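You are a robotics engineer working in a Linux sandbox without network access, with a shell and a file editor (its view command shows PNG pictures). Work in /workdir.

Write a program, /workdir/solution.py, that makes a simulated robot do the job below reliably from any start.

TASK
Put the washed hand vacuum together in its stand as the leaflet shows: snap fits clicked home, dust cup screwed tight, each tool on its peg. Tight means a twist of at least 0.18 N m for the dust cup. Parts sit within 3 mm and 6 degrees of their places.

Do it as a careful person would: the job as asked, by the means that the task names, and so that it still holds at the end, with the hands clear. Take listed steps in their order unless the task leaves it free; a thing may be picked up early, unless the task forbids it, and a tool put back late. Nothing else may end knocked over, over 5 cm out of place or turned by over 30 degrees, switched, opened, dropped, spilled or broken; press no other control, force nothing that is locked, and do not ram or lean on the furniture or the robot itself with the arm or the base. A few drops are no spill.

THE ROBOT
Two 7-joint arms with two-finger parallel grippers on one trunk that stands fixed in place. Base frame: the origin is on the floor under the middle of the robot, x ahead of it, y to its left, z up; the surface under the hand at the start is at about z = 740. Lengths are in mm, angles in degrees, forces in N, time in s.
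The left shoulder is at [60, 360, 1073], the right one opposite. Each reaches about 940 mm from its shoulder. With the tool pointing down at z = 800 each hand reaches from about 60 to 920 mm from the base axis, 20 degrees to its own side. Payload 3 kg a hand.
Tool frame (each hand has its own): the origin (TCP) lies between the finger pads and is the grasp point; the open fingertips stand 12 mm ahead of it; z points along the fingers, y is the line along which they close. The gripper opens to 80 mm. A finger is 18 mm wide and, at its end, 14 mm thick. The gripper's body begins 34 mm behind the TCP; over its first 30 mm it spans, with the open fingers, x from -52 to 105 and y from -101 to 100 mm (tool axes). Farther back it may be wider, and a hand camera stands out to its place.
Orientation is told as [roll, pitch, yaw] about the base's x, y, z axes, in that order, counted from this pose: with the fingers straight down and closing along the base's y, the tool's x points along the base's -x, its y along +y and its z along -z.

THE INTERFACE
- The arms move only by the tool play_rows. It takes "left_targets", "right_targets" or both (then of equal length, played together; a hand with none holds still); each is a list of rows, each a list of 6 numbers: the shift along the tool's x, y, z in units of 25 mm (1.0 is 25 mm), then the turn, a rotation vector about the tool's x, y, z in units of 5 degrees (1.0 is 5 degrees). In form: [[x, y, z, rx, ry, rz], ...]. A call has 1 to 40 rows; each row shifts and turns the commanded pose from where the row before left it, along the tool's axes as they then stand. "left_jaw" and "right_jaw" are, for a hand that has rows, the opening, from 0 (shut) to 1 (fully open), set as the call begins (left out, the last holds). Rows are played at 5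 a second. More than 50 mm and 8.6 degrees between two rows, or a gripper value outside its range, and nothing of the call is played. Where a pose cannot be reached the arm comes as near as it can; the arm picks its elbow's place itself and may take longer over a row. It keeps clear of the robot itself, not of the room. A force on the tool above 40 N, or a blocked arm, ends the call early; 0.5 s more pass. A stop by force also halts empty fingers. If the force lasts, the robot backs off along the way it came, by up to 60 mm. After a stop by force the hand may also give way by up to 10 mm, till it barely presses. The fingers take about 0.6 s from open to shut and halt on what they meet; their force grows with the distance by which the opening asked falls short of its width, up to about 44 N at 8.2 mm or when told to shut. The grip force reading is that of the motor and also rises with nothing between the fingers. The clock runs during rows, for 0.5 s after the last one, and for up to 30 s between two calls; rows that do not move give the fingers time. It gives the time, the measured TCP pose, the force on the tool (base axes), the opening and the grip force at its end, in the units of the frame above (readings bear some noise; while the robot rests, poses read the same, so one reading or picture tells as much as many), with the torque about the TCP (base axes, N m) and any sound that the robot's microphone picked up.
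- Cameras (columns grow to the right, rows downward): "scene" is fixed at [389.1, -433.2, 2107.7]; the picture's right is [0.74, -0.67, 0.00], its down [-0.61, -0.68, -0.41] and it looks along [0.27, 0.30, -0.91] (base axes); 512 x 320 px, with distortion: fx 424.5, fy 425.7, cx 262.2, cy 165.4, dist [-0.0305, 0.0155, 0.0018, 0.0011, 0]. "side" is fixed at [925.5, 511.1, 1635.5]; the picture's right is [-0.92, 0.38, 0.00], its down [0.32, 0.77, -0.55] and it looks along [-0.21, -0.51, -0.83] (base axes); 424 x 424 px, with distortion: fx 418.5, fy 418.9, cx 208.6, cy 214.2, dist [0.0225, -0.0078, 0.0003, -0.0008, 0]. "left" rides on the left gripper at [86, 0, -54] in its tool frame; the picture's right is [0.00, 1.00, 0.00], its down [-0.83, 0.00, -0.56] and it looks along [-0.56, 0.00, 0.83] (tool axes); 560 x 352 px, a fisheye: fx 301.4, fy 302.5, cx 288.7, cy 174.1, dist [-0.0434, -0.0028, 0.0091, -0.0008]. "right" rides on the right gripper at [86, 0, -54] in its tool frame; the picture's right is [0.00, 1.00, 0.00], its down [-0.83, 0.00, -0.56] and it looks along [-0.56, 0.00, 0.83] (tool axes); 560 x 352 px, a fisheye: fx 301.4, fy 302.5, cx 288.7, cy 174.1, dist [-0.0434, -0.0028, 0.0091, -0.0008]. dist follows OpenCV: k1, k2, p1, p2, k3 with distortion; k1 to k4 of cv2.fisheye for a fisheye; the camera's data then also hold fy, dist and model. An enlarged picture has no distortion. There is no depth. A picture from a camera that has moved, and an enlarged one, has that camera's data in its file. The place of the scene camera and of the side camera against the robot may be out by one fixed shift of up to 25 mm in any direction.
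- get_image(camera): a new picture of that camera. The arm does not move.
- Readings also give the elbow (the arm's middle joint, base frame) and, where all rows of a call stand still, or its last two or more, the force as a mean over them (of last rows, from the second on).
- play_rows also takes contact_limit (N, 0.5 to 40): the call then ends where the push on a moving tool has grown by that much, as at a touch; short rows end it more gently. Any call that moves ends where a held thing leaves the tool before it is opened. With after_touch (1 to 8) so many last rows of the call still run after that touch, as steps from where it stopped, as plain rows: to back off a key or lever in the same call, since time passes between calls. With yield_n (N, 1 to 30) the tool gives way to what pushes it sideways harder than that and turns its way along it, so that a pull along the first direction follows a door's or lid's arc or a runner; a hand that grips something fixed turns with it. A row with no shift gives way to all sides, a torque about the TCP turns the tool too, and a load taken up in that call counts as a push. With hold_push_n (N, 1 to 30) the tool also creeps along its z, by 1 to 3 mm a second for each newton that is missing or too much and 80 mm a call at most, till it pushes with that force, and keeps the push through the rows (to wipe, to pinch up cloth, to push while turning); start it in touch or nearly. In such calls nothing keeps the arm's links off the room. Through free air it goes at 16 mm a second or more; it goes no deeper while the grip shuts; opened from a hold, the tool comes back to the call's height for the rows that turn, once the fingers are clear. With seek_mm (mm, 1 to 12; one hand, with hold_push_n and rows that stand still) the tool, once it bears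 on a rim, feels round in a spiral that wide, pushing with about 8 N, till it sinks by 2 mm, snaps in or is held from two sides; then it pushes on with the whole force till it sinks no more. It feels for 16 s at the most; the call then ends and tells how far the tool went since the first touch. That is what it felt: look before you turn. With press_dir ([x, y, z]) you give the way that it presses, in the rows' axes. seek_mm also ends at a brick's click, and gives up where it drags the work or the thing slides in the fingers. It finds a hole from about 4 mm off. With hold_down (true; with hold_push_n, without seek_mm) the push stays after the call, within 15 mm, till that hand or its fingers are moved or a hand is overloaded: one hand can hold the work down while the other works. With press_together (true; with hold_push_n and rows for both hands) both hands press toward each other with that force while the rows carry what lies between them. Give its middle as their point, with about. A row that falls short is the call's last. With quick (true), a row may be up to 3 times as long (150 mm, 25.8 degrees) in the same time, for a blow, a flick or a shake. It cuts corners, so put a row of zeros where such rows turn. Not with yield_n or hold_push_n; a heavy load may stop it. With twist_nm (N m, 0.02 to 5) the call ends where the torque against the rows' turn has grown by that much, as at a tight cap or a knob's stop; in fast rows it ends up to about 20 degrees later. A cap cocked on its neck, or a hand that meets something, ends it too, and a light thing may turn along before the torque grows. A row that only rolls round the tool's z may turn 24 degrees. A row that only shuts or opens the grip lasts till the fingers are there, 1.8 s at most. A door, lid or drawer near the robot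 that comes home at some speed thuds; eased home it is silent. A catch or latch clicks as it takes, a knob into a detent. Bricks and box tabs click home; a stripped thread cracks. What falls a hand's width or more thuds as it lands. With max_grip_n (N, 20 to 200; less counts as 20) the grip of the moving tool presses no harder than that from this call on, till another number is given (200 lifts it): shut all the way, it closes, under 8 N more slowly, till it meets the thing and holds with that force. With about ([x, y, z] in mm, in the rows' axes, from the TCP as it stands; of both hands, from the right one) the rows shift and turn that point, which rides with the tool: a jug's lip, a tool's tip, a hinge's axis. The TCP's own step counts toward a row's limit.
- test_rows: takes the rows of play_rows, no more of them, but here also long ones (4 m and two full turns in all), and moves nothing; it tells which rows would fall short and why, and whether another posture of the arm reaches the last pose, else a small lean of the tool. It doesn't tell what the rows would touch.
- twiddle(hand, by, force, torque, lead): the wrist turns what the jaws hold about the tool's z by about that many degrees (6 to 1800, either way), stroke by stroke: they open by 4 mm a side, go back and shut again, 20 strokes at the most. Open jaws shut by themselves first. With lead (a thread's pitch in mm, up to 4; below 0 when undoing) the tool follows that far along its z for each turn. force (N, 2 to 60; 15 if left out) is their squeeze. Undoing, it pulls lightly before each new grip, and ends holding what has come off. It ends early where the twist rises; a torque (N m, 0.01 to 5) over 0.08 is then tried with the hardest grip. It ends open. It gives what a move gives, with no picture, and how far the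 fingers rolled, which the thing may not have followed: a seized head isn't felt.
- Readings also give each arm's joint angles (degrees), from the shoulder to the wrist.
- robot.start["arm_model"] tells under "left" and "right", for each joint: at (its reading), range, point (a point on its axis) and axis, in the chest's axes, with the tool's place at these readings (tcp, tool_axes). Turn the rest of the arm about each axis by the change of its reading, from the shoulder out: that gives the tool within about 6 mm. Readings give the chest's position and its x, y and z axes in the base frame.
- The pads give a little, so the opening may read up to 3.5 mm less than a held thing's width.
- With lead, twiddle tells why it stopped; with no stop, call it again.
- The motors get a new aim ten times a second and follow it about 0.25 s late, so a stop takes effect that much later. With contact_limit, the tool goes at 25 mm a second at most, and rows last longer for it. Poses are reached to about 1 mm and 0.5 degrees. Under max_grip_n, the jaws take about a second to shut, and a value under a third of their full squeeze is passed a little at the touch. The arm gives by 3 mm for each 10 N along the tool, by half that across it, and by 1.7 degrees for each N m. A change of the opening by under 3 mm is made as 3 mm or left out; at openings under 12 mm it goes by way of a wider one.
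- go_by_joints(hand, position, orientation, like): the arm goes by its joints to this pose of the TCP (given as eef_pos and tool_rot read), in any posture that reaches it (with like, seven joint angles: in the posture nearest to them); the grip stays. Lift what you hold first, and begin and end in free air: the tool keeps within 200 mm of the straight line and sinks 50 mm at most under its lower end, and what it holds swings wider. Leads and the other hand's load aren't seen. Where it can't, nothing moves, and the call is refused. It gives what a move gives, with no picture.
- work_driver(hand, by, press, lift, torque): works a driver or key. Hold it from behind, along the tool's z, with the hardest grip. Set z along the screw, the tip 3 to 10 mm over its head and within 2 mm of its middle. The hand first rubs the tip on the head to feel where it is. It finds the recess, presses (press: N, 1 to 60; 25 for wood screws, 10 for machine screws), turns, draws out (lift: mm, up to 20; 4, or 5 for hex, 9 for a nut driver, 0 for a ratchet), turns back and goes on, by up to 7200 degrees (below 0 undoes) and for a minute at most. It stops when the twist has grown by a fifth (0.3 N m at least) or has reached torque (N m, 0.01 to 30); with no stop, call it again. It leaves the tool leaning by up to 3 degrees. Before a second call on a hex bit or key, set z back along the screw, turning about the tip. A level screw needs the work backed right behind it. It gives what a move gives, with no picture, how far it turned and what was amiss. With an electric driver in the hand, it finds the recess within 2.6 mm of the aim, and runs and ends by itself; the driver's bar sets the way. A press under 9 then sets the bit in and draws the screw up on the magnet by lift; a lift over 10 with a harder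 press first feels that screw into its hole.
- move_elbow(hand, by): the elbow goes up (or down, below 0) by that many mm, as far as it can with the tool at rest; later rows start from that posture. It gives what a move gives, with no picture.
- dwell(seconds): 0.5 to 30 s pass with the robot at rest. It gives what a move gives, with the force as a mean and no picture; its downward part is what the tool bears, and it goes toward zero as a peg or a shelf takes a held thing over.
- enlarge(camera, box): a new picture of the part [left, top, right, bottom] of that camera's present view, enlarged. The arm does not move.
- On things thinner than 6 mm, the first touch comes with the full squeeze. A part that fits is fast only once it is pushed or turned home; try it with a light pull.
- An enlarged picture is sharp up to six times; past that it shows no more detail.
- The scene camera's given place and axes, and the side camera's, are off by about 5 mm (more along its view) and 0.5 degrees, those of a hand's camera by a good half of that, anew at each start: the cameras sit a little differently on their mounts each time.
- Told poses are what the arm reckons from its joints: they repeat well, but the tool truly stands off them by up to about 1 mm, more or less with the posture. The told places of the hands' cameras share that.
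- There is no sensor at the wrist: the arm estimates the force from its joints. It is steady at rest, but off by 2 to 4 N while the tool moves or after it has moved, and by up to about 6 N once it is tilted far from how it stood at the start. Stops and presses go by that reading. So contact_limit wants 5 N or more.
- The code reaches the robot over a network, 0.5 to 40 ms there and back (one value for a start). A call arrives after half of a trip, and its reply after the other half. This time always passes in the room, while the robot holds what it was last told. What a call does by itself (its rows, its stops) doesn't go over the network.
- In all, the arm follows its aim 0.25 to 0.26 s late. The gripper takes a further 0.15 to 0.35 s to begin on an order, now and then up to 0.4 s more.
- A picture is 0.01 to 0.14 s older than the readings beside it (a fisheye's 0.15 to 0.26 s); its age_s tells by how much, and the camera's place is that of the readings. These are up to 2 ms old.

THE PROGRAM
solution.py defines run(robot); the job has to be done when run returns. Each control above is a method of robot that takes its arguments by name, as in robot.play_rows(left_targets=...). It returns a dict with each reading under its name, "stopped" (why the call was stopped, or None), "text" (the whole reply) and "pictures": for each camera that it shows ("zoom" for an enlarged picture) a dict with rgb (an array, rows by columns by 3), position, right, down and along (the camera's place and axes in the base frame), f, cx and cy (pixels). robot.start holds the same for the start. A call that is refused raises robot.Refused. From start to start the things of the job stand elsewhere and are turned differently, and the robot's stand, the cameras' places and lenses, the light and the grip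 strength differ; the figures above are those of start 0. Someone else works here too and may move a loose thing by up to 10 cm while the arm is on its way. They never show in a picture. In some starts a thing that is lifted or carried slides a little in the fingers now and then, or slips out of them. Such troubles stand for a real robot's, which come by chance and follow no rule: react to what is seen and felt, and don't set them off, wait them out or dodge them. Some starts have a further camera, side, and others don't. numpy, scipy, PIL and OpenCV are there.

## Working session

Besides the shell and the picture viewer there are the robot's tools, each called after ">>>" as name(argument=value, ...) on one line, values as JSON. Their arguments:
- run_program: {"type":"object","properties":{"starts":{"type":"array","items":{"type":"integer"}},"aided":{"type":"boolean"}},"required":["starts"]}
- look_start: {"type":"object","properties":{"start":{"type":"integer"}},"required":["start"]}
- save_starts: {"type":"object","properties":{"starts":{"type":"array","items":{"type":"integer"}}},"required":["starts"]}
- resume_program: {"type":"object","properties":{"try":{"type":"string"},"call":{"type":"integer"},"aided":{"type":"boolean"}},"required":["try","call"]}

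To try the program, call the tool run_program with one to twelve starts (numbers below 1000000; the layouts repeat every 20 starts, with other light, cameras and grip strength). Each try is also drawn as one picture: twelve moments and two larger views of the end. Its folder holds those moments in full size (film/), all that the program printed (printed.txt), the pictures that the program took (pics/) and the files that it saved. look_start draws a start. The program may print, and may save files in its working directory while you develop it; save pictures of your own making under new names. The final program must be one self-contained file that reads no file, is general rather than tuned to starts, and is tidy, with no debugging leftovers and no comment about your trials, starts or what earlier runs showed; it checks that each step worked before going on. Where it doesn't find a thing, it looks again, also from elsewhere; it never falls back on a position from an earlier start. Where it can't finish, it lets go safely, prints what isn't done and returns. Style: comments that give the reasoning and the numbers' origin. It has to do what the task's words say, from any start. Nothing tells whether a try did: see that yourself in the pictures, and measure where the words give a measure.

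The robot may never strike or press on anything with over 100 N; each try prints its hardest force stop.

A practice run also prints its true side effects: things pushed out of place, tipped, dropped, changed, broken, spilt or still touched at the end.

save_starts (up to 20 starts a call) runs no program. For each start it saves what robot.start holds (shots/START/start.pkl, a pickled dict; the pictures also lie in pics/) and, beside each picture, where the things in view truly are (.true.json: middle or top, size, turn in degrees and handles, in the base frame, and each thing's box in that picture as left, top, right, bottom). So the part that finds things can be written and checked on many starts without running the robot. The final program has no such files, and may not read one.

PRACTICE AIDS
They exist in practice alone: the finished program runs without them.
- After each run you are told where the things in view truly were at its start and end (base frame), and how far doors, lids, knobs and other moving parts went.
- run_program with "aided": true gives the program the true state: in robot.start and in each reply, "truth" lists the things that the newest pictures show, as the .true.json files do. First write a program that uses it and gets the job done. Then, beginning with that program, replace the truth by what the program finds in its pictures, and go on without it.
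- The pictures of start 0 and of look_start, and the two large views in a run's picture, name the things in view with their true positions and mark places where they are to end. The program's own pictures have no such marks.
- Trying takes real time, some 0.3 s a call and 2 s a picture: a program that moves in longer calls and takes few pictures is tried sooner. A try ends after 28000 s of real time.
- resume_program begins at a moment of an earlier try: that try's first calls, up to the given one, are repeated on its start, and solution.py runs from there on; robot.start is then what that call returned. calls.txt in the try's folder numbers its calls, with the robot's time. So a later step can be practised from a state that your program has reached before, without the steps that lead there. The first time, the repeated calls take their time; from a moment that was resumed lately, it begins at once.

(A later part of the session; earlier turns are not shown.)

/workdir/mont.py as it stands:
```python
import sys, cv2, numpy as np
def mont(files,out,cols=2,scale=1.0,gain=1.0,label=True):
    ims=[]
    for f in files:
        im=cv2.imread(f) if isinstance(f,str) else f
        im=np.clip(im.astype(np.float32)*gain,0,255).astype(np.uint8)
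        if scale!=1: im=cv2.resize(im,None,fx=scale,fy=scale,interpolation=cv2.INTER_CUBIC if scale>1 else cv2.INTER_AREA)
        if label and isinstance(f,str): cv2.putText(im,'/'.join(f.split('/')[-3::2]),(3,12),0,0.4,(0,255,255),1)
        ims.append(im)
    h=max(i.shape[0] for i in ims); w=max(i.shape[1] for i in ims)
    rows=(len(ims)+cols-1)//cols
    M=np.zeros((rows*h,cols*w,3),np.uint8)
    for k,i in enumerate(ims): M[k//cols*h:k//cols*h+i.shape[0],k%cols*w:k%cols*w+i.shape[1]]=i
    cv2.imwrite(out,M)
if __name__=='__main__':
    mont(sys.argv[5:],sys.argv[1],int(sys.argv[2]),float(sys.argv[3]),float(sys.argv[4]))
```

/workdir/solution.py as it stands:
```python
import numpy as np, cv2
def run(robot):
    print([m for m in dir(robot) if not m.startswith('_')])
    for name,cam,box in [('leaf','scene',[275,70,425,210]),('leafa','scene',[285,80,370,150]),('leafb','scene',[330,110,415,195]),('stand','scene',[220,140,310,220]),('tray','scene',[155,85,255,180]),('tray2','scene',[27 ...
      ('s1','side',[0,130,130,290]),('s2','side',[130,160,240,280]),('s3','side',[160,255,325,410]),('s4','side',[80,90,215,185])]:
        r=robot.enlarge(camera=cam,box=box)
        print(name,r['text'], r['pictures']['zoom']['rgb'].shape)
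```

View /workdir/v/a.png

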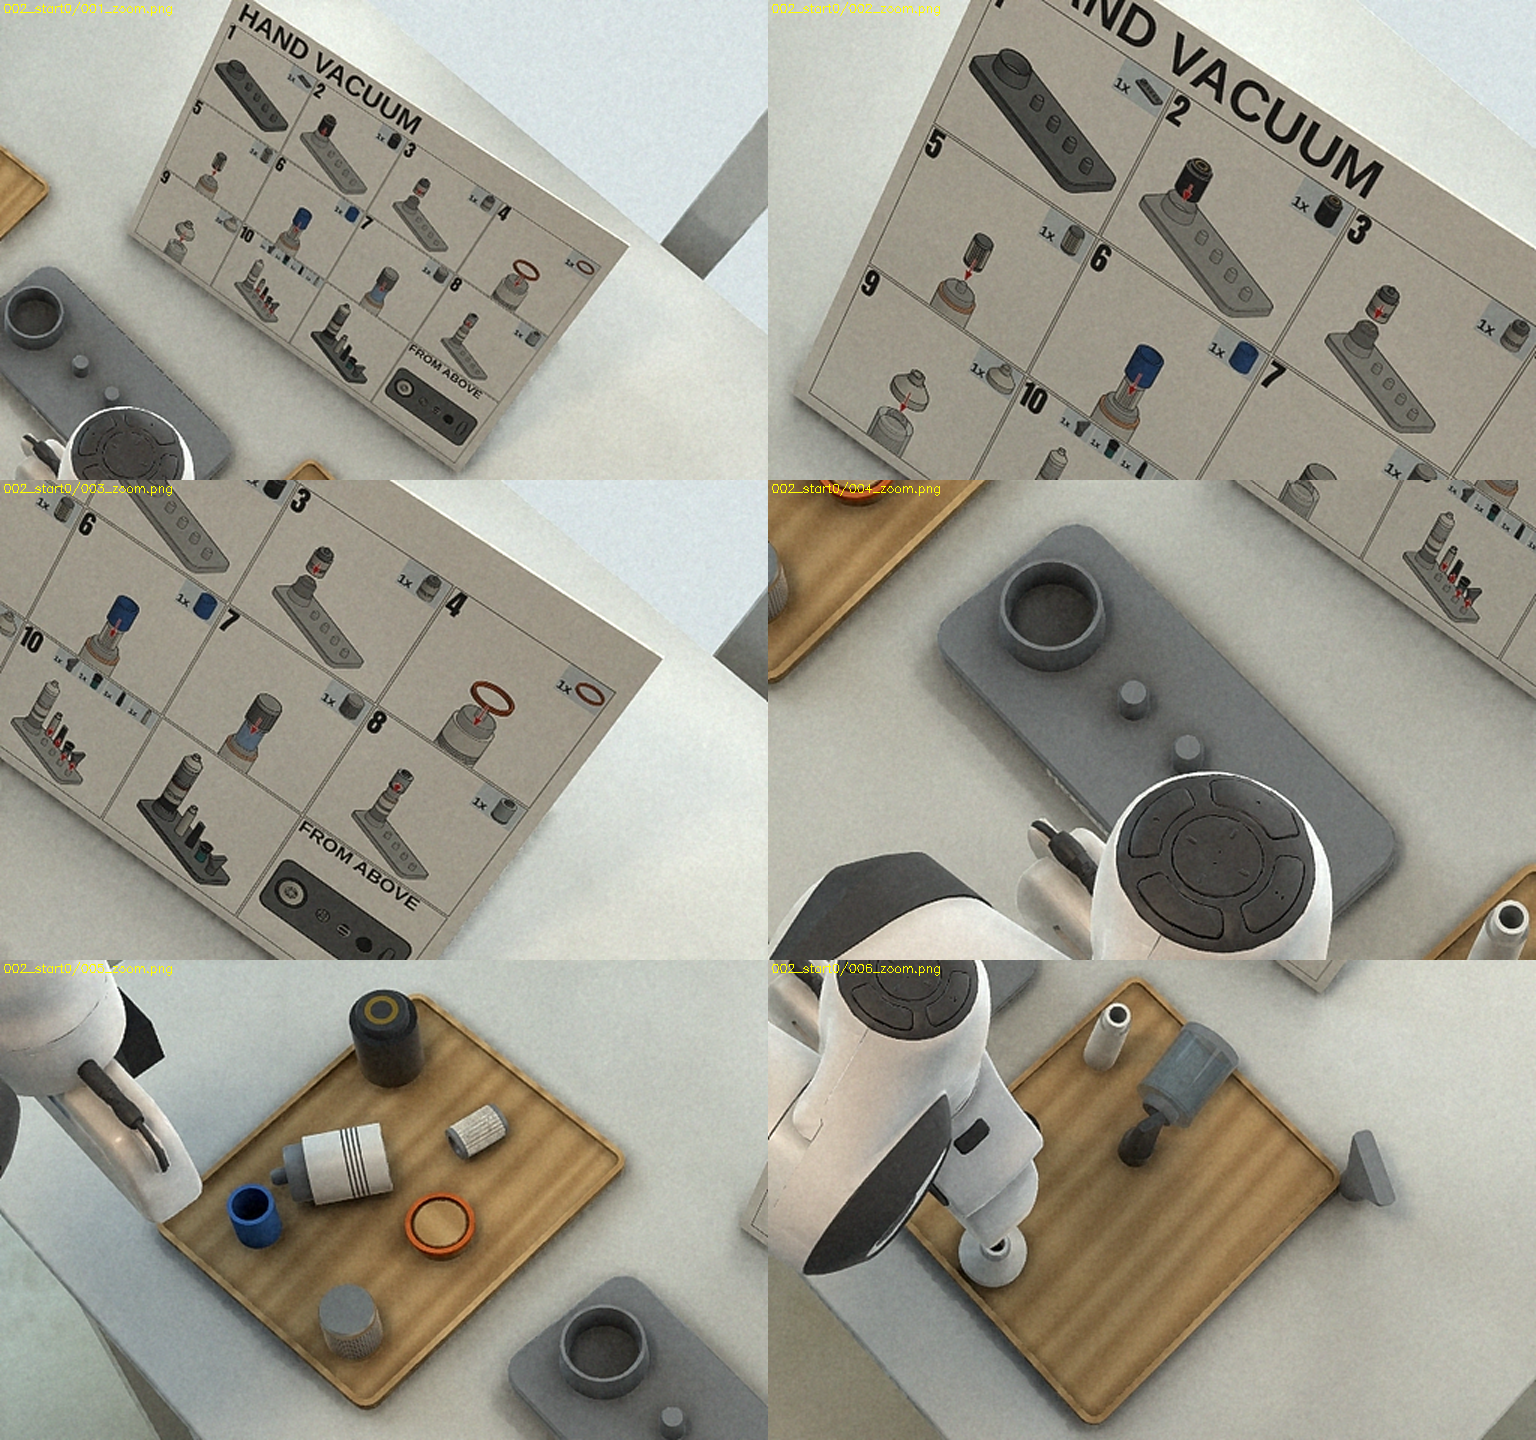

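View /workdir/v/b.png

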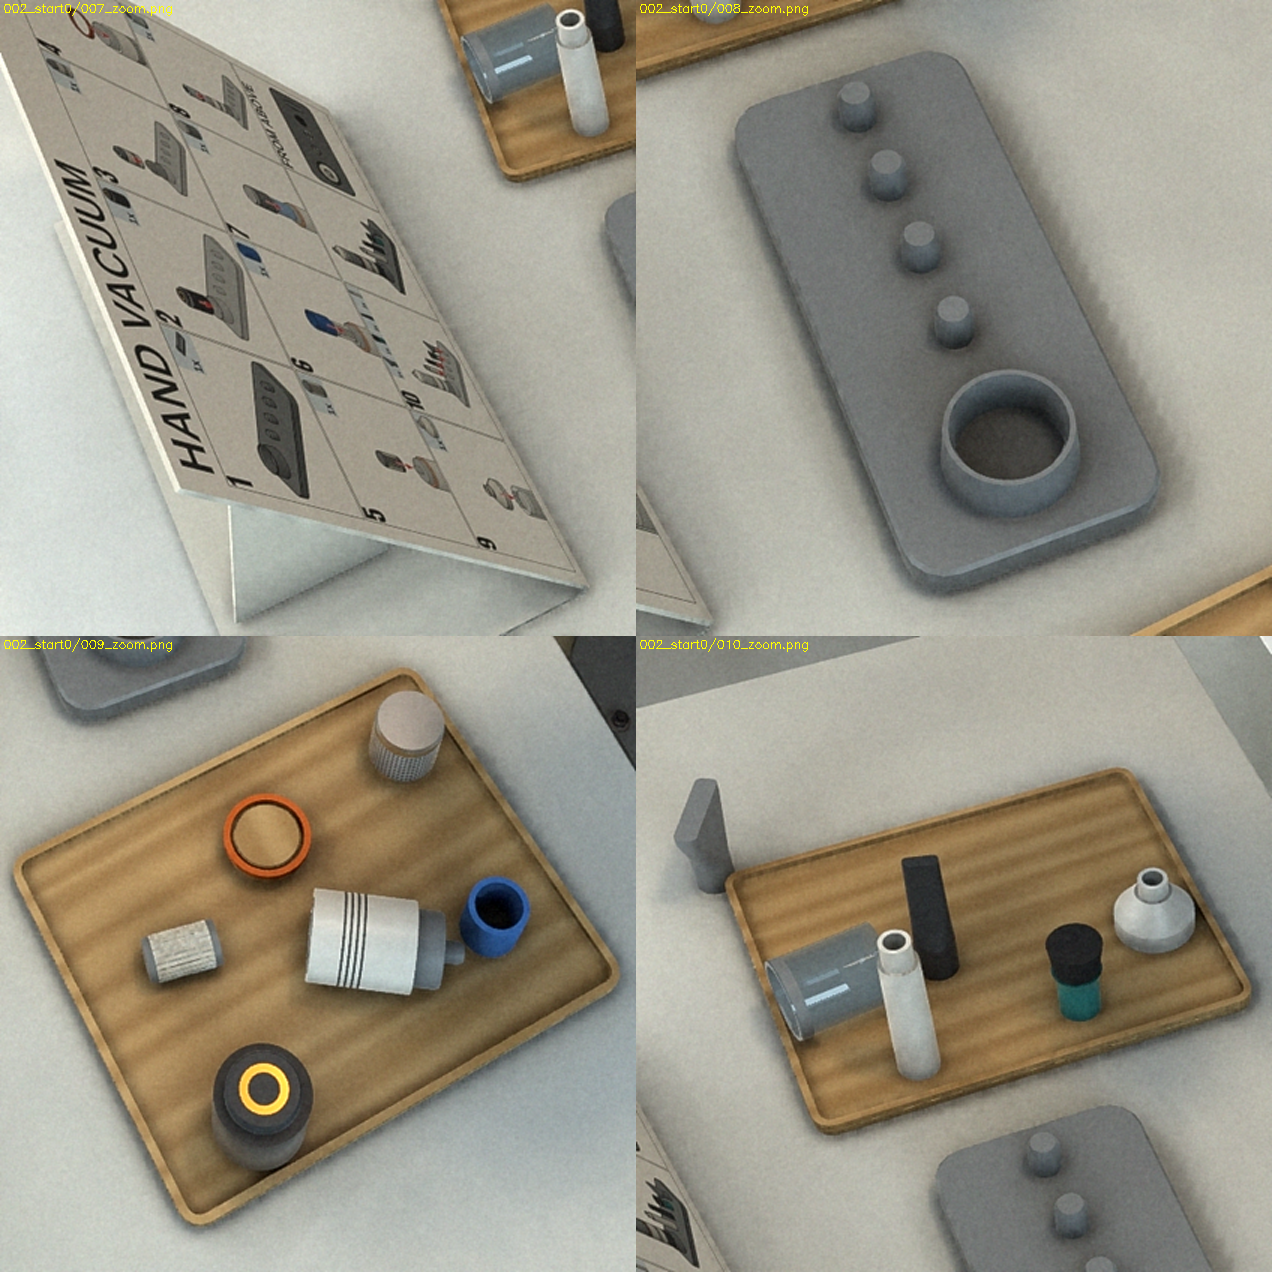

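```bash
cd /workdir; python3 mont.py v/a.png 4 0.85 1.3 $(for s in $(seq 0 19); do echo shots/$s/pics/000_scene.png; done); python3 mont.py v/b.png 4 0.8 1.3 $(for s in $(seq 0 19); do echo shots/$s/pics/000_left.png; done); python3 -c "
import pickle,numpy as np
for s in range(20):
    d=pickle.load(open(f'shots/{s}/start.pkl','rb'))
    p=d['pictures']
    print(s,d['left_eef_pos'],d['left_tool_rot'],d['right_eef_pos'],d['chest position'],d['chest axes'][0],[ (c,p[c]['position'].round().tolist(),p[c]['rgb'].shape[:2],round(p[c]['f'])) for c in p if c in('scene','side')],p['left']['rgb'].shape,p['left']['f'],p['right']['f'],p['left']['model'])
"
```

```text
0 [578.6, 282.6, 1015.5] [0.0, 0.0, 0.0] [613.5, -224.0, 992.2] [-0.1, 0.2, 1073.1] [1.0, 0.0004, 0.0] [('scene', [389.0, -433.0, 2108.0], (320, 512), 424), ('side', [926.0, 511.0, 1636.0], (424, 424), 418)] (352, 560, 3) 301.4 301.4 fisheye
1 [586.3, 286.3, 1032.7] [0.0, 0.0, 0.1] [562.6, -162.8, 989.8] [-0.1, -0.0, 1073.2] [1.0, 0.0004, 0.0] [('scene', [328.0, -220.0, 1802.0], (320, 512), 305), ('side', [1.0, -994.0, 1644.0], (424, 424), 572)] (352, 560, 3) 301.4 301.4 fisheye
2 [410.8, 328.5, 1071.3] [0.0, 0.0, 0.1] [407.5, -50.4, 1063.6] [0.0, 0.1, 1073.0] [1.0, 0.0004, 0.0] [('scene', [229.0, -142.0, 2149.0], (320, 512), 400), ('side', [582.0, -735.0, 1444.0], (424, 424), 403)] (352, 560, 3) 301.4 301.4 fisheye
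3 [621.8, 295.2, 996.3] [0.0, 0.0, 0.0] [604.0, -240.2, 1086.4] [-0.1, 0.1, 1072.9] [1.0, 0.0004, 0.0] [('scene', [762.0, -192.0, 2164.0], (320, 512), 370), ('side', [328.0, 788.0, 1800.0], (424, 424), 572)] (352, 560, 3) 301.4 301.4 fisheye
4 [580.3, 368.2, 1056.0] [0.0, 0.0, 0.0] [676.2, -112.4, 1007.1] [-0.0, -0.2, 1072.9] [1.0, 0.0, 0.0] [('scene', [481.0, -218.0, 1752.0], (320, 512), 303), ('side', [1211.0, -581.0, 1896.0], (424, 424), 540)] (352, 560, 3) 301.4 301.4 fisheye
5 [510.1, 215.3, 1038.7] [0.0, -0.1, 0.0] [562.3, -260.2, 1066.8] [0.0, 0.1, 1072.7] [1.0, 0.0004, 0.0] [('scene', [801.0, -109.0, 1826.0], (320, 512), 343), ('side', [215.0, -746.0, 1366.0], (424, 424), 379)] (352, 560, 3) 301.4 301.4 fisheye
6 [526.7, 264.1, 1074.5] [0.0, 0.0, 0.0] [641.0, -193.8, 1075.2] [-0.1, 0.0, 1073.1] [1.0, 0.0004, 0.0] [('scene', [748.0, -488.0, 2081.0], (320, 512), 361), ('side', [214.0, -662.0, 1468.0], (424, 424), 466)] (352, 560, 3) 301.4 301.4 fisheye
7 [502.8, 260.9, 1028.8] [0.0, 0.0, 0.0] [603.1, -169.2, 1070.6] [0.0, 0.0, 1073.0] [1.0, 0.0, 0.0] [('scene', [699.0, -188.0, 1808.0], (320, 512), 312), ('side', [-39.0, 872.0, 2207.0], (424, 424), 572)] (352, 560, 3) 301.4 301.4 fisheye
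8 [532.1, 183.2, 1067.9] [0.0, 0.0, 0.0] [550.6, -229.2, 1050.2] [-0.0, 0.1, 1073.1] [1.0, 0.0004, 0.0] [('scene', [412.0, -244.0, 1767.0], (320, 512), 243), ('side', [152.0, 800.0, 2162.0], (424, 424), 572)] (352, 560, 3) 301.4 301.4 fisheye
9 [641.6, 224.5, 1006.0] [0.0, 0.0, 0.1] [528.0, -291.1, 1079.3] [-0.1, -0.1, 1072.9] [1.0, 0.0004, 0.0] [('scene', [214.0, -380.0, 2057.0], (320, 512), 397), ('side', [142.0, -714.0, 1364.0], (424, 424), 460)] (352, 560, 3) 301.4 301.4 fisheye
10 [465.3, 293.2, 991.8] [0.0, 0.0, 0.0] [542.1, -93.7, 1076.1] [0.1, 0.2, 1072.8] [1.0, 0.0, 0.0] [('scene', [396.0, -281.0, 2064.0], (320, 512), 422), ('side', [190.0, 789.0, 1763.0], (424, 424), 572)] (352, 560, 3) 301.4 301.4 fisheye
11 [471.1, 236.7, 1025.2] [0.0, 0.0, 0.2] [547.7, -251.6, 988.4] [-0.0, 0.1, 1073.0] [1.0, 0.0004, 0.0] [('scene', [288.0, -337.0, 2080.0], (320, 512), 390), ('side', [-0.0, -867.0, 1674.0], (424, 424), 572)] (352, 560, 3) 301.4 301.4 fisheye
12 [526.4, 425.8, 1003.6] [0.0, -0.1, 0.0] [659.7, -149.7, 1065.0] [0.1, -0.0, 1073.2] [1.0, 0.0, 0.0] [('scene', [662.0, 258.0, 1769.0], (320, 512), 300), ('side', [300.0, -697.0, 1366.0], (424, 424), 413)] (352, 560, 3) 301.4 301.4 fisheye
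13 [588.8, 322.9, 995.0] [0.0, 0.1, 0.1] [666.2, -208.6, 1087.5] [0.2, -0.1, 1072.9] [1.0, 0.0004, 0.0] [('scene', [918.0, 108.0, 1756.0], (320, 512), 424), ('side', [500.0, -838.0, 1120.0], (424, 424), 446)] (352, 560, 3) 301.4 301.4 fisheye
14 [482.3, 386.6, 1020.2] [0.0, 0.0, 0.0] [656.6, -130.0, 1088.0] [-0.1, -0.2, 1073.0] [1.0, 0.0, 0.0] [('scene', [407.0, -318.0, 2038.0], (320, 512), 380), ('side', [356.0, -615.0, 1368.0], (424, 424), 400)] (352, 560, 3) 301.4 301.4 fisheye
15 [474.9, 450.0, 1067.3] [-0.1, 0.0, 0.1] [408.8, -33.7, 1061.3] [-0.0, 0.1, 1073.2] [1.0, 0.0, 0.0] [('scene', [326.0, -87.0, 1762.0], (320, 512), 263), ('side', [469.0, 636.0, 1607.0], (424, 424), 411)] (352, 560, 3) 301.4 301.4 fisheye
16 [565.5, 396.0, 1084.5] [0.0, -0.1, 0.0] [650.1, -120.1, 1005.9] [0.0, -0.1, 1073.0] [1.0, 0.0, 0.0] [('scene', [288.0, -113.0, 2136.0], (320, 512), 424), ('side', [335.0, -980.0, 1631.0], (424, 424), 572)] (352, 560, 3) 301.4 301.4 fisheye
17 [604.1, 297.1, 1047.0] [0.0, 0.0, 0.0] [534.8, -238.2, 1080.1] [0.1, 0.1, 1073.1] [1.0, 0.0, 0.0] [('scene', [285.0, -353.0, 2082.0], (320, 512), 404), ('side', [121.0, -655.0, 1387.0], (424, 424), 359)] (352, 560, 3) 301.4 301.4 fisheye
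18 [501.3, 217.5, 1076.2] [0.0, 0.0, 0.0] [656.6, -173.7, 1076.9] [0.0, -0.0, 1072.8] [1.0, 0.0004, 0.0] [('scene', [434.0, -313.0, 1771.0], (320, 512), 265), ('side', [644.0, 615.0, 1547.0], (424, 424), 423)] (352, 560, 3) 301.4 301.4 fisheye
19 [461.4, 270.7, 1057.1] [0.0, 0.0, 0.0] [481.1, -62.2, 1010.2] [0.0, -0.0, 1073.0] [1.0, 0.0004, 0.0] [('scene', [427.0, -84.0, 1808.0], (320, 512), 305), ('side', [870.0, -569.0, 1583.0], (424, 424), 373)] (352, 560, 3) 301.4 301.4 fisheye
```

View /workdir/v/a.png

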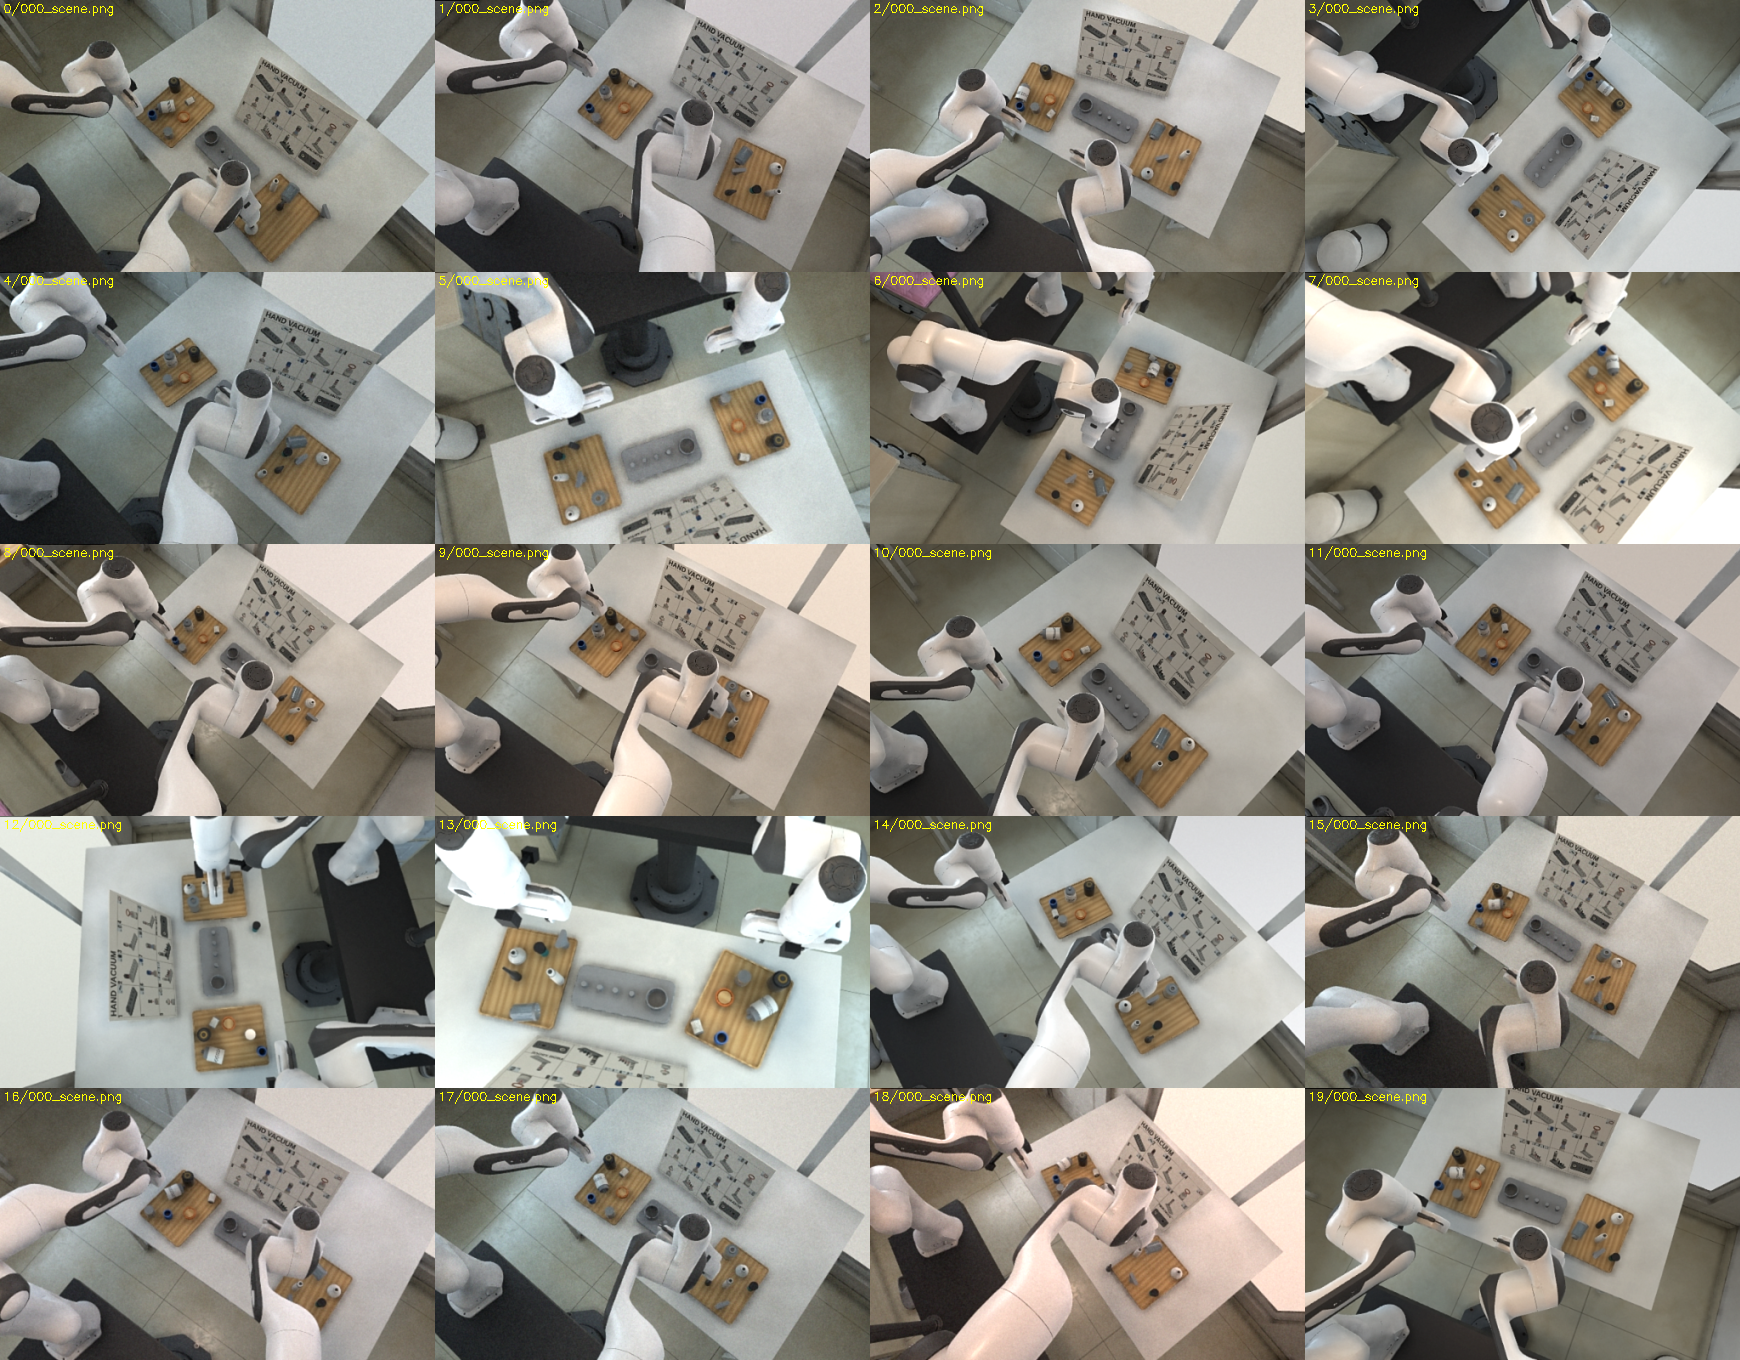

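View /workdir/v/b.png

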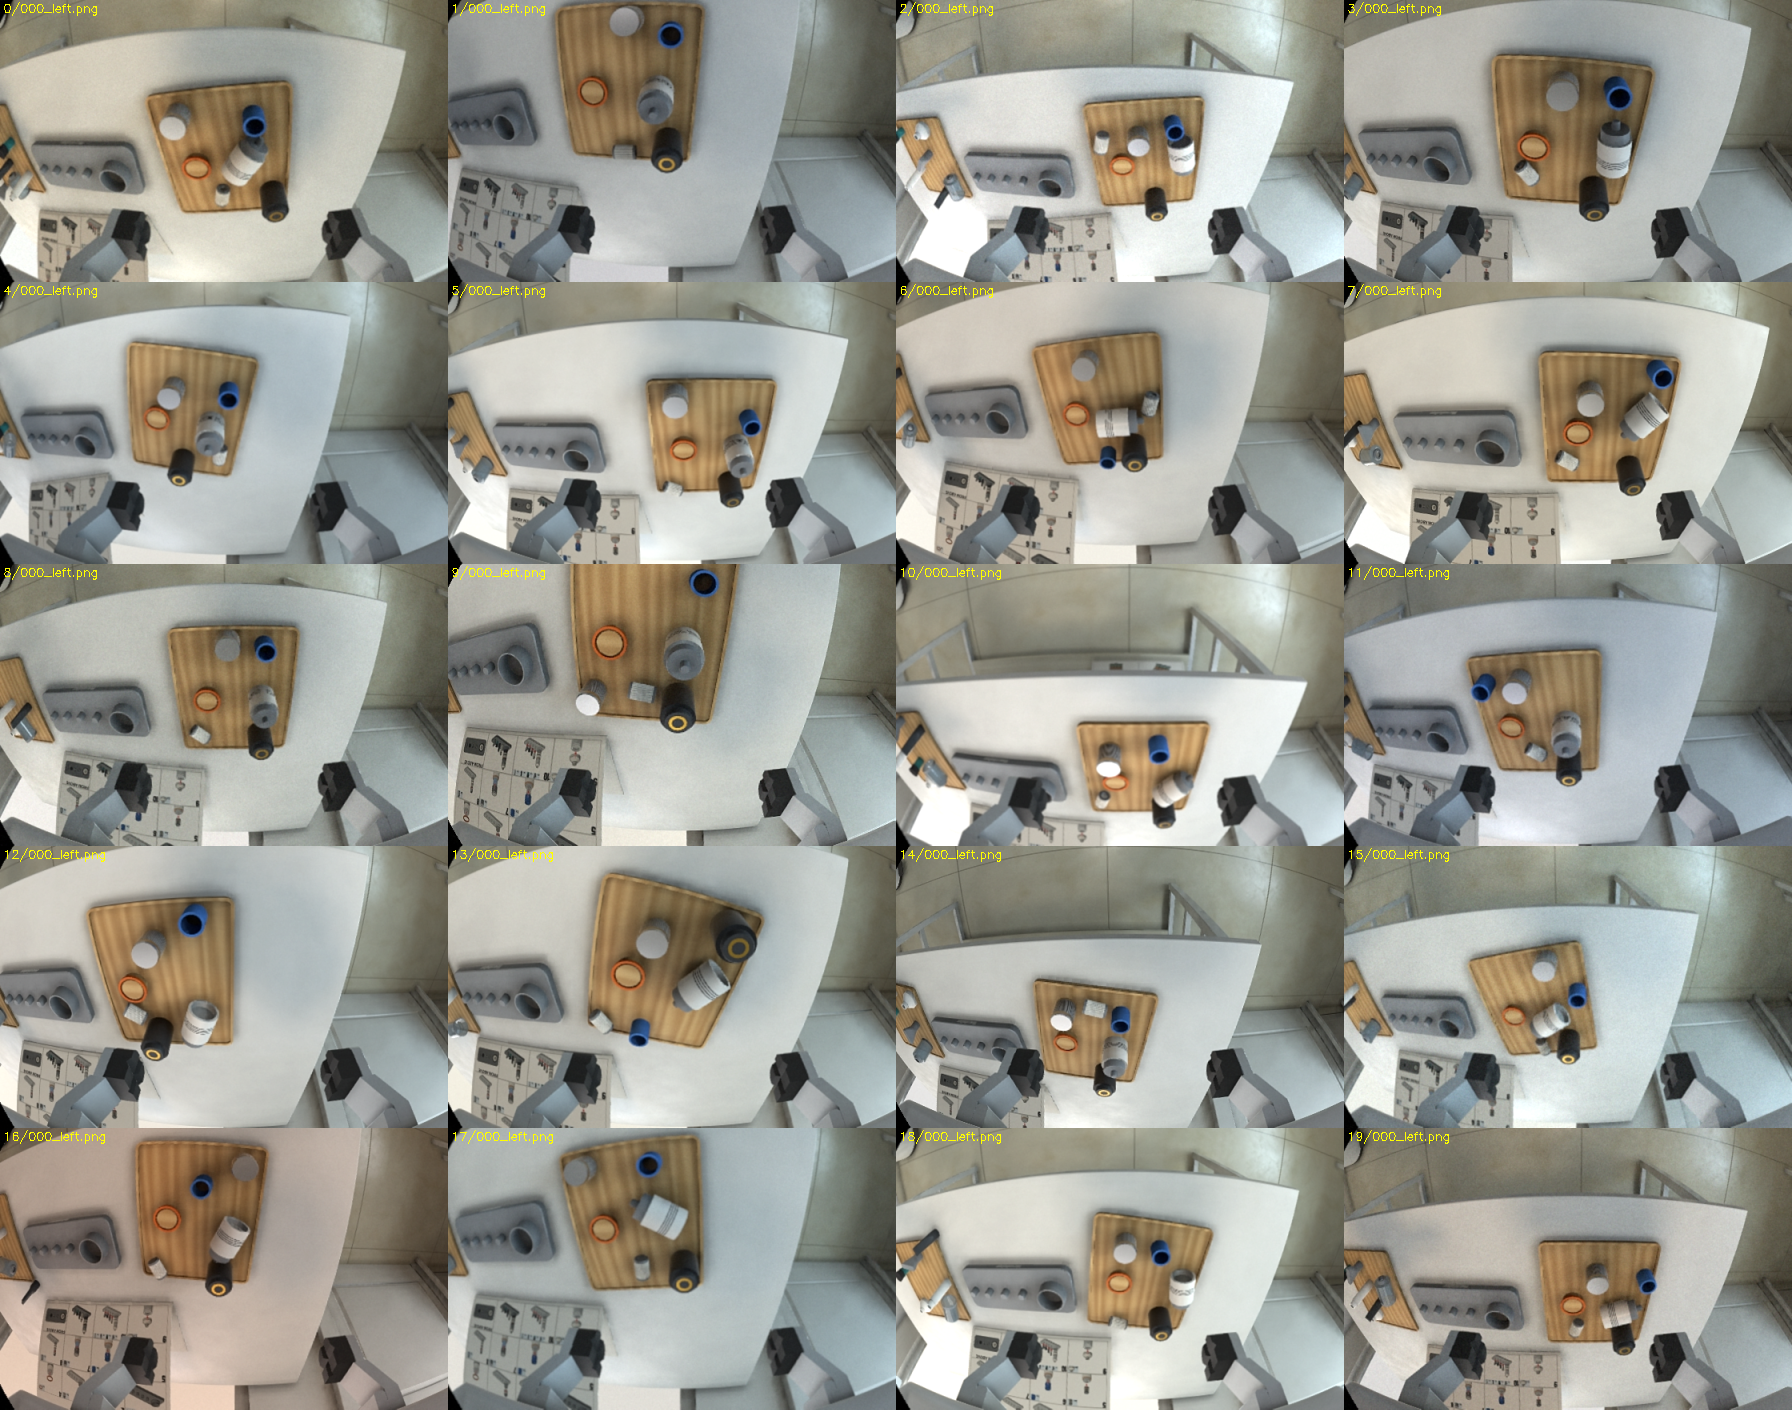

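```bash
cd /workdir; mkdir -p dev; cat > dev/base0.py <<'E'
import numpy as np, cv2, math, os, sys, time
from scipy.spatial.transform import Rotation as Rot
R0=np.diag([-1.,1.,-1.])
def rot(r=0,p=0,y=0): return Rot.from_euler('xyz',[r,p,y],degrees=True).as_matrix()@R0
def rpy(R): return Rot.from_matrix(R@R0).as_euler('xyz',degrees=True)
class Bot:
    def __init__(s,robot):
        s.r=robot; s.last=robot.start; s.cmd={}
        s.truth={}
        s.note(robot.start)
        for h in('left','right'): s.cmd[h]=s.pose(h)
    def note(s,r):
        if 'left_eef_pos' in r: s.last=r
        for t in r.get('truth',[]) or []: s.truth[t['name']]=t
        return r
    def pose(s,h): return np.array(s.last[h+'_eef_pos'],float),rot(*s.last[h+'_tool_rot'])
    def rows(s,h,p,R,step=40,dstep=7.5,frm=None):
        p0,Ra=frm or s.cmd[h]
        p=np.array(p,float)
        rv=Rot.from_matrix(Ra.T@R).as_rotvec()
        n=max(1,math.ceil(np.linalg.norm(p-p0)/step),math.ceil(np.degrees(np.linalg.norm(rv))/dstep))
        out=[]; Rc=Ra
        for i in range(n):
            out.append([*(Rc.T@(p-p0)/n/25),*(np.degrees(rv)/n/5)])
            Rc=Rc@Rot.from_rotvec(rv/n).as_matrix()
        return [[float(x) for x in r] for r in out]
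    def move(s,h,p,R=None,jaw=None,step=40,still=0,**kw):
        if R is None: R=s.cmd[h][1]
        rows=s.rows(h,p,R,step)+[[0.]*6]*still
        for i in range(0,len(rows),40):
            a={h+'_targets':rows[i:i+40],**kw}
            if jaw is not None: a[h+'_jaw']=jaw
            r=s.note(s.r.play_rows(**a))
            if r['stopped']: break
        s.cmd[h]=(np.array(p,float),R)
        if r['stopped']: s.cmd[h]=s.pose(h)
        return r
    def show(s,h,tag=''):
        l=s.last
        print(tag,l['clock'],l[h+'_eef_pos'],l[h+'_tool_rot'],'F',l[h+'_wrist_force'],'T',l[h+'_torque'],'w',l[h+'_gripper_width'],l[h+'_grip_force'],'q',l[h+'_joint angles'],l['stopped'])
E
cat dev/base0.py > solution.py; cat >> solution.py <<'E'
def run(robot):
    b=Bot(robot)
    print(os.getcwd(), sys.version, os.listdir('.'), os.cpu_count())
    print(robot.start['truth'] if not isinstance(robot.start['truth'],list) else robot.start['truth'][:2])
    b.move('right',[560,-330,1050],rot())
    r=b.move('left',[800,-10,1040],rot(0,-15,0)); print(r['text']); print(r.keys(), r['pictures'].keys())
    b.show('left')
    r=robot.get_image(camera='left'); print(r['text'],r.keys())
    for box in ([90,60,290,186],[270,60,470,186],[90,150,290,276],[270,150,470,276]):
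        r=robot.enlarge(camera='left',box=box); print(r['text'], {k:v for k,v in r['pictures']['zoom'].items() if k!='rgb'})
E
```

```text
(no output)
```

>>> run_program(starts=[0], aided=true)

```text
start 0: the program ran to its end; ended at 4 s after 7 calls; force stops 0; side effects: none; picture: runs/003_start0/film.png
truly, at the start (base frame, mm): battery pack middle [825.0, 358.0, 780.0], turned 67.0 degrees; sealing ring middle [761.0, 222.0, 760.0], turned -84.0 degrees; foam sleeve middle [666.0, 312.0, 764.0], turned -84.0 degrees; mesh strainer middle [664.0, 200.0, 768.0], turned -160.0 degrees; extension tube middle [819.0, -249.0, 796.0], turned -167.0 degrees; crevice nozzle middle [785.0, -319.0, 788.0], turned -13.0 degrees; dusting brush middle [717.0, -256.0, 772.0], turned 91.0 degrees; mattress nozzle middle [891.0, -448.0, 769.0], turned -29.0 degrees; motor unit middle [728.0, 305.0, 770.0], turned 150.0 degrees; pleated filter middle [830.0, 263.0, 758.0], turned -5.0 degrees; dust cup middle [846.0, -307.0, 771.0], turned 98.0 degrees; nose cone middle [652.0, -302.0, 765.0], turned -91.0 degrees; nozzle tray middle [753.0, -330.0, 745.0], turned -90.0 degrees; vacuum parts tray middle [756.0, 271.0, 751.0], turned -84.0 degrees; vacuum stand middle [778.0, -30.0, 763.0], turned -90.0 degrees
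truly, at the end (base frame, mm): battery pack middle [825.0, 358.0, 780.0], turned 67.0 degrees; sealing ring middle [761.0, 222.0, 760.0], turned -84.0 degrees; foam sleeve middle [666.0, 312.0, 764.0], turned -84.0 degrees; mesh strainer middle [664.0, 200.0, 768.0], turned -160.0 degrees; extension tube middle [819.0, -249.0, 796.0], turned -167.0 degrees; crevice nozzle middle [785.0, -319.0, 788.0], turned -13.0 degrees; dusting brush middle [717.0, -256.0, 772.0], turned 91.0 degrees; mattress nozzle middle [891.0, -448.0, 769.0], turned -29.0 degrees; motor unit middle [728.0, 305.0, 770.0], turned 150.0 degrees; pleated filter middle [830.0, 263.0, 758.0], turned -5.0 degrees; dust cup middle [846.0, -307.0, 771.0], turned 98.0 degrees; nose cone middle [652.0, -302.0, 765.0], turned -91.0 degrees; vacuum stand middle [778.0, -30.0, 763.0], turned -90.0 degrees; vacuum leaflet middle [1049.0, -108.0, 873.0], turned -82.0 degrees; nozzle tray middle [753.0, -330.0, 745.0], turned -90.0 degrees; vacuum parts tray middle [756.0, 271.0, 751.0], turned -84.0 degrees
 -14.9, 0.1]
left_wrist_force: [1.8, 1.7, 0.0]
left_torque: [-0.18, 0.34, -0.13]
left_gripper_width: 80.1
left_grip_force: 0.0
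left_joint angles: [25.7, 53.6, 5.1, 44.7, -11.9, 69.0, 31.4]
left_elbow: [330.0, 222.1, 1194.0]
right_eef_pos: [559.6, -329.6, 1050.2]
right_tool_rot: [0.0, 0.0, 0.1]
right_wrist_force: [1.5, -0.1, 1.1]
right_torque: [0.0, 0.35, 0.01]
right_gripper_width: 80.1
right_grip_force: 0.1
right_joint angles: [3.8, -6.6, -0.4, 129.4, 0.0, 57.2, 3.4]
right_elbow: [105.9, -357.9, 1396.1]
left joints allow a turn about the tool's z of: [250.0, -90.0]
chest position: [-0.3, 0.4, 1073.1]
chest axes: [[1.0, -0.0001, 0.0002], [0.0001, 1.0, -0.0002], [-0.0002, 0.0002, 1.0]]
dict_keys(['stopped', 'text', 'clock', 'left_eef_pos', 'left_tool_rot', 'left_wrist_force', 'left_torque', 'left_gripper_width', 'left_grip_force', 'left_joint angles', 'left_elbow', 'right_eef_pos', 'right_tool_rot', 'right_wrist_force', 'right_torque', 'right_gripper_width', 'right_grip_force', 'right_joint angles', 'right_elbow', "left joints allow a turn about the tool's z of", 'chest position', 'chest axes', 'truth', 'pictures']) dict_keys([])
 3.9 [800.1, -10.0, 1040.7] [0.0, -14.9, 0.1] F [1.8, 1.7, 0.0] T [-0.18, 0.34, -0.13] w 80.1 0.0 q [25.7, 53.6, 5.1, 44.7, -11.9, 69.0, 31.4] None
taken dict_keys(['stopped', 'text', 'taken', 'truth', 'pictures'])
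2.16 times; it has an f, cx and cy of its own {'position': array([ 703.8,  -10.7, 1069.6]), 'right': array([-0.0021,  1.    ,  0.0024]), 'down': array([ 6.544e-01, -4.000e-04,  7.562e-01]), 'along': array([ 0.7562,  0.0032, -0.6544]), 'f': 649.8, 'cx': 556.9, 'cy': 423.8, 'age_s': 0.202}
2.27 times; it has an f, cx and cy of its own {'position': array([ 703.9,  -11. , 1069.5]), 'right': array([-0.0012,  1.    ,  0.002 ]), 'down': array([ 6.543e-01, -7.000e-04,  7.563e-01]), 'along': array([ 0.7563,  0.0022, -0.6543]), 'f': 684.5, 'cx': 44.8, 'cy': 425.5, 'age_s': 0.232}
2.19 times; it has an f, cx and cy of its own {'position': array([ 703.9,  -11.4, 1069.4]), 'right': array([-9.e-04,  1.e+00,  2.e-03]), 'down': array([ 0.6541, -0.0009,  0.7564]), 'along': array([ 0.7564,  0.002 , -0.6541]), 'f': 660.0, 'cx': 556.8, 'cy': 169.4, 'age_s': 0.228}
2.31 times; it has an f, cx and cy of its own {'position': array([ 703.8,  -11.8, 1068.9]), 'right': array([-8.0e-04,  1.0e+00,  2.2e-03]), 'down': array([ 0.654 , -0.0011,  0.7566]), 'along': array([ 0.7566,  0.002 , -0.654 ]), 'f': 694.8, 'cx': 44.8, 'cy': 167.9, 'age_s': 0.225}
```

```bash
cd /workdir; head -c 1500 runs/003_start0/printed.txt; ls runs/003_start0/pics; python3 mont.py v/a.png 2 1.5 1.5 runs/003_start0/pics/00[2-9]_*.png
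```

```text
/workdir/runs/003_start0 3.13.15 (main, Aug  5 2026, 12:25:43) [GCC 15.3.0] ['.link', 'solution.py', 'printed.txt', 'pics'] 2
[{'name': 'battery pack', 'centre': [825.0, 358.0, 780.0], 'size': [49.0, 49.0, 68.0], 'yaw': 67.0, 'tilt': 0, 'foot_top_z': [746.0, 814.0]}, {'name': 'sealing ring', 'centre': [761.0, 222.0, 760.0], 'size': [49.0, 49.0, 5.0], 'yaw': -84.0, 'tilt': 0, 'foot_top_z': [758.0, 763.0]}]
clock: 3.9
left_eef_pos: [800.1, -10.0, 1040.7]
left_tool_rot: [0.0, -14.9, 0.1]
left_wrist_force: [1.8, 1.7, 0.0]
left_torque: [-0.18, 0.34, -0.13]
left_gripper_width: 80.1
left_grip_force: 0.0
left_joint angles: [25.7, 53.6, 5.1, 44.7, -11.9, 69.0, 31.4]
left_elbow: [330.0, 222.1, 1194.0]
right_eef_pos: [559.6, -329.6, 1050.2]
right_tool_rot: [0.0, 0.0, 0.1]
right_wrist_force: [1.5, -0.1, 1.1]
right_torque: [0.0, 0.35, 0.01]
right_gripper_width: 80.1
right_grip_force: 0.1
right_joint angles: [3.8, -6.6, -0.4, 129.4, 0.0, 57.2, 3.4]
right_elbow: [105.9, -357.9, 1396.1]
left joints allow a turn about the tool's z of: [250.0, -90.0]
chest position: [-0.3, 0.4, 1073.1]
chest axes: [[1.0, -0.0001, 0.0002], [0.0001, 1.0, -0.0002], [-0.0002, 0.0002, 1.0]]
dict_keys(['stopped', 'text', 'clock', 'left_eef_pos', 'left_tool_rot', 'left_wrist_force', 'left_torque', 'left_gripper_width', 'left_grip_force', 'left_joint angles', 'left_elbow', 'right_eef_pos', 'right_tool_rot', 'right_wrist_force', 'right_torque', 'right_gripper_width', 'right_grip_force', 'right_joint angles', 'right_elb000_left.json
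000_left.png
000_right.json
000_right.png
000_scene.json
000_scene.png
000_side.json
000_side.png
003_left.json
003_left.png
004_zoom.json
004_zoom.png
005_zoom.json
005_zoom.png
006_zoom.json
006_zoom.png
007_zoom.json
007_zoom.png
```

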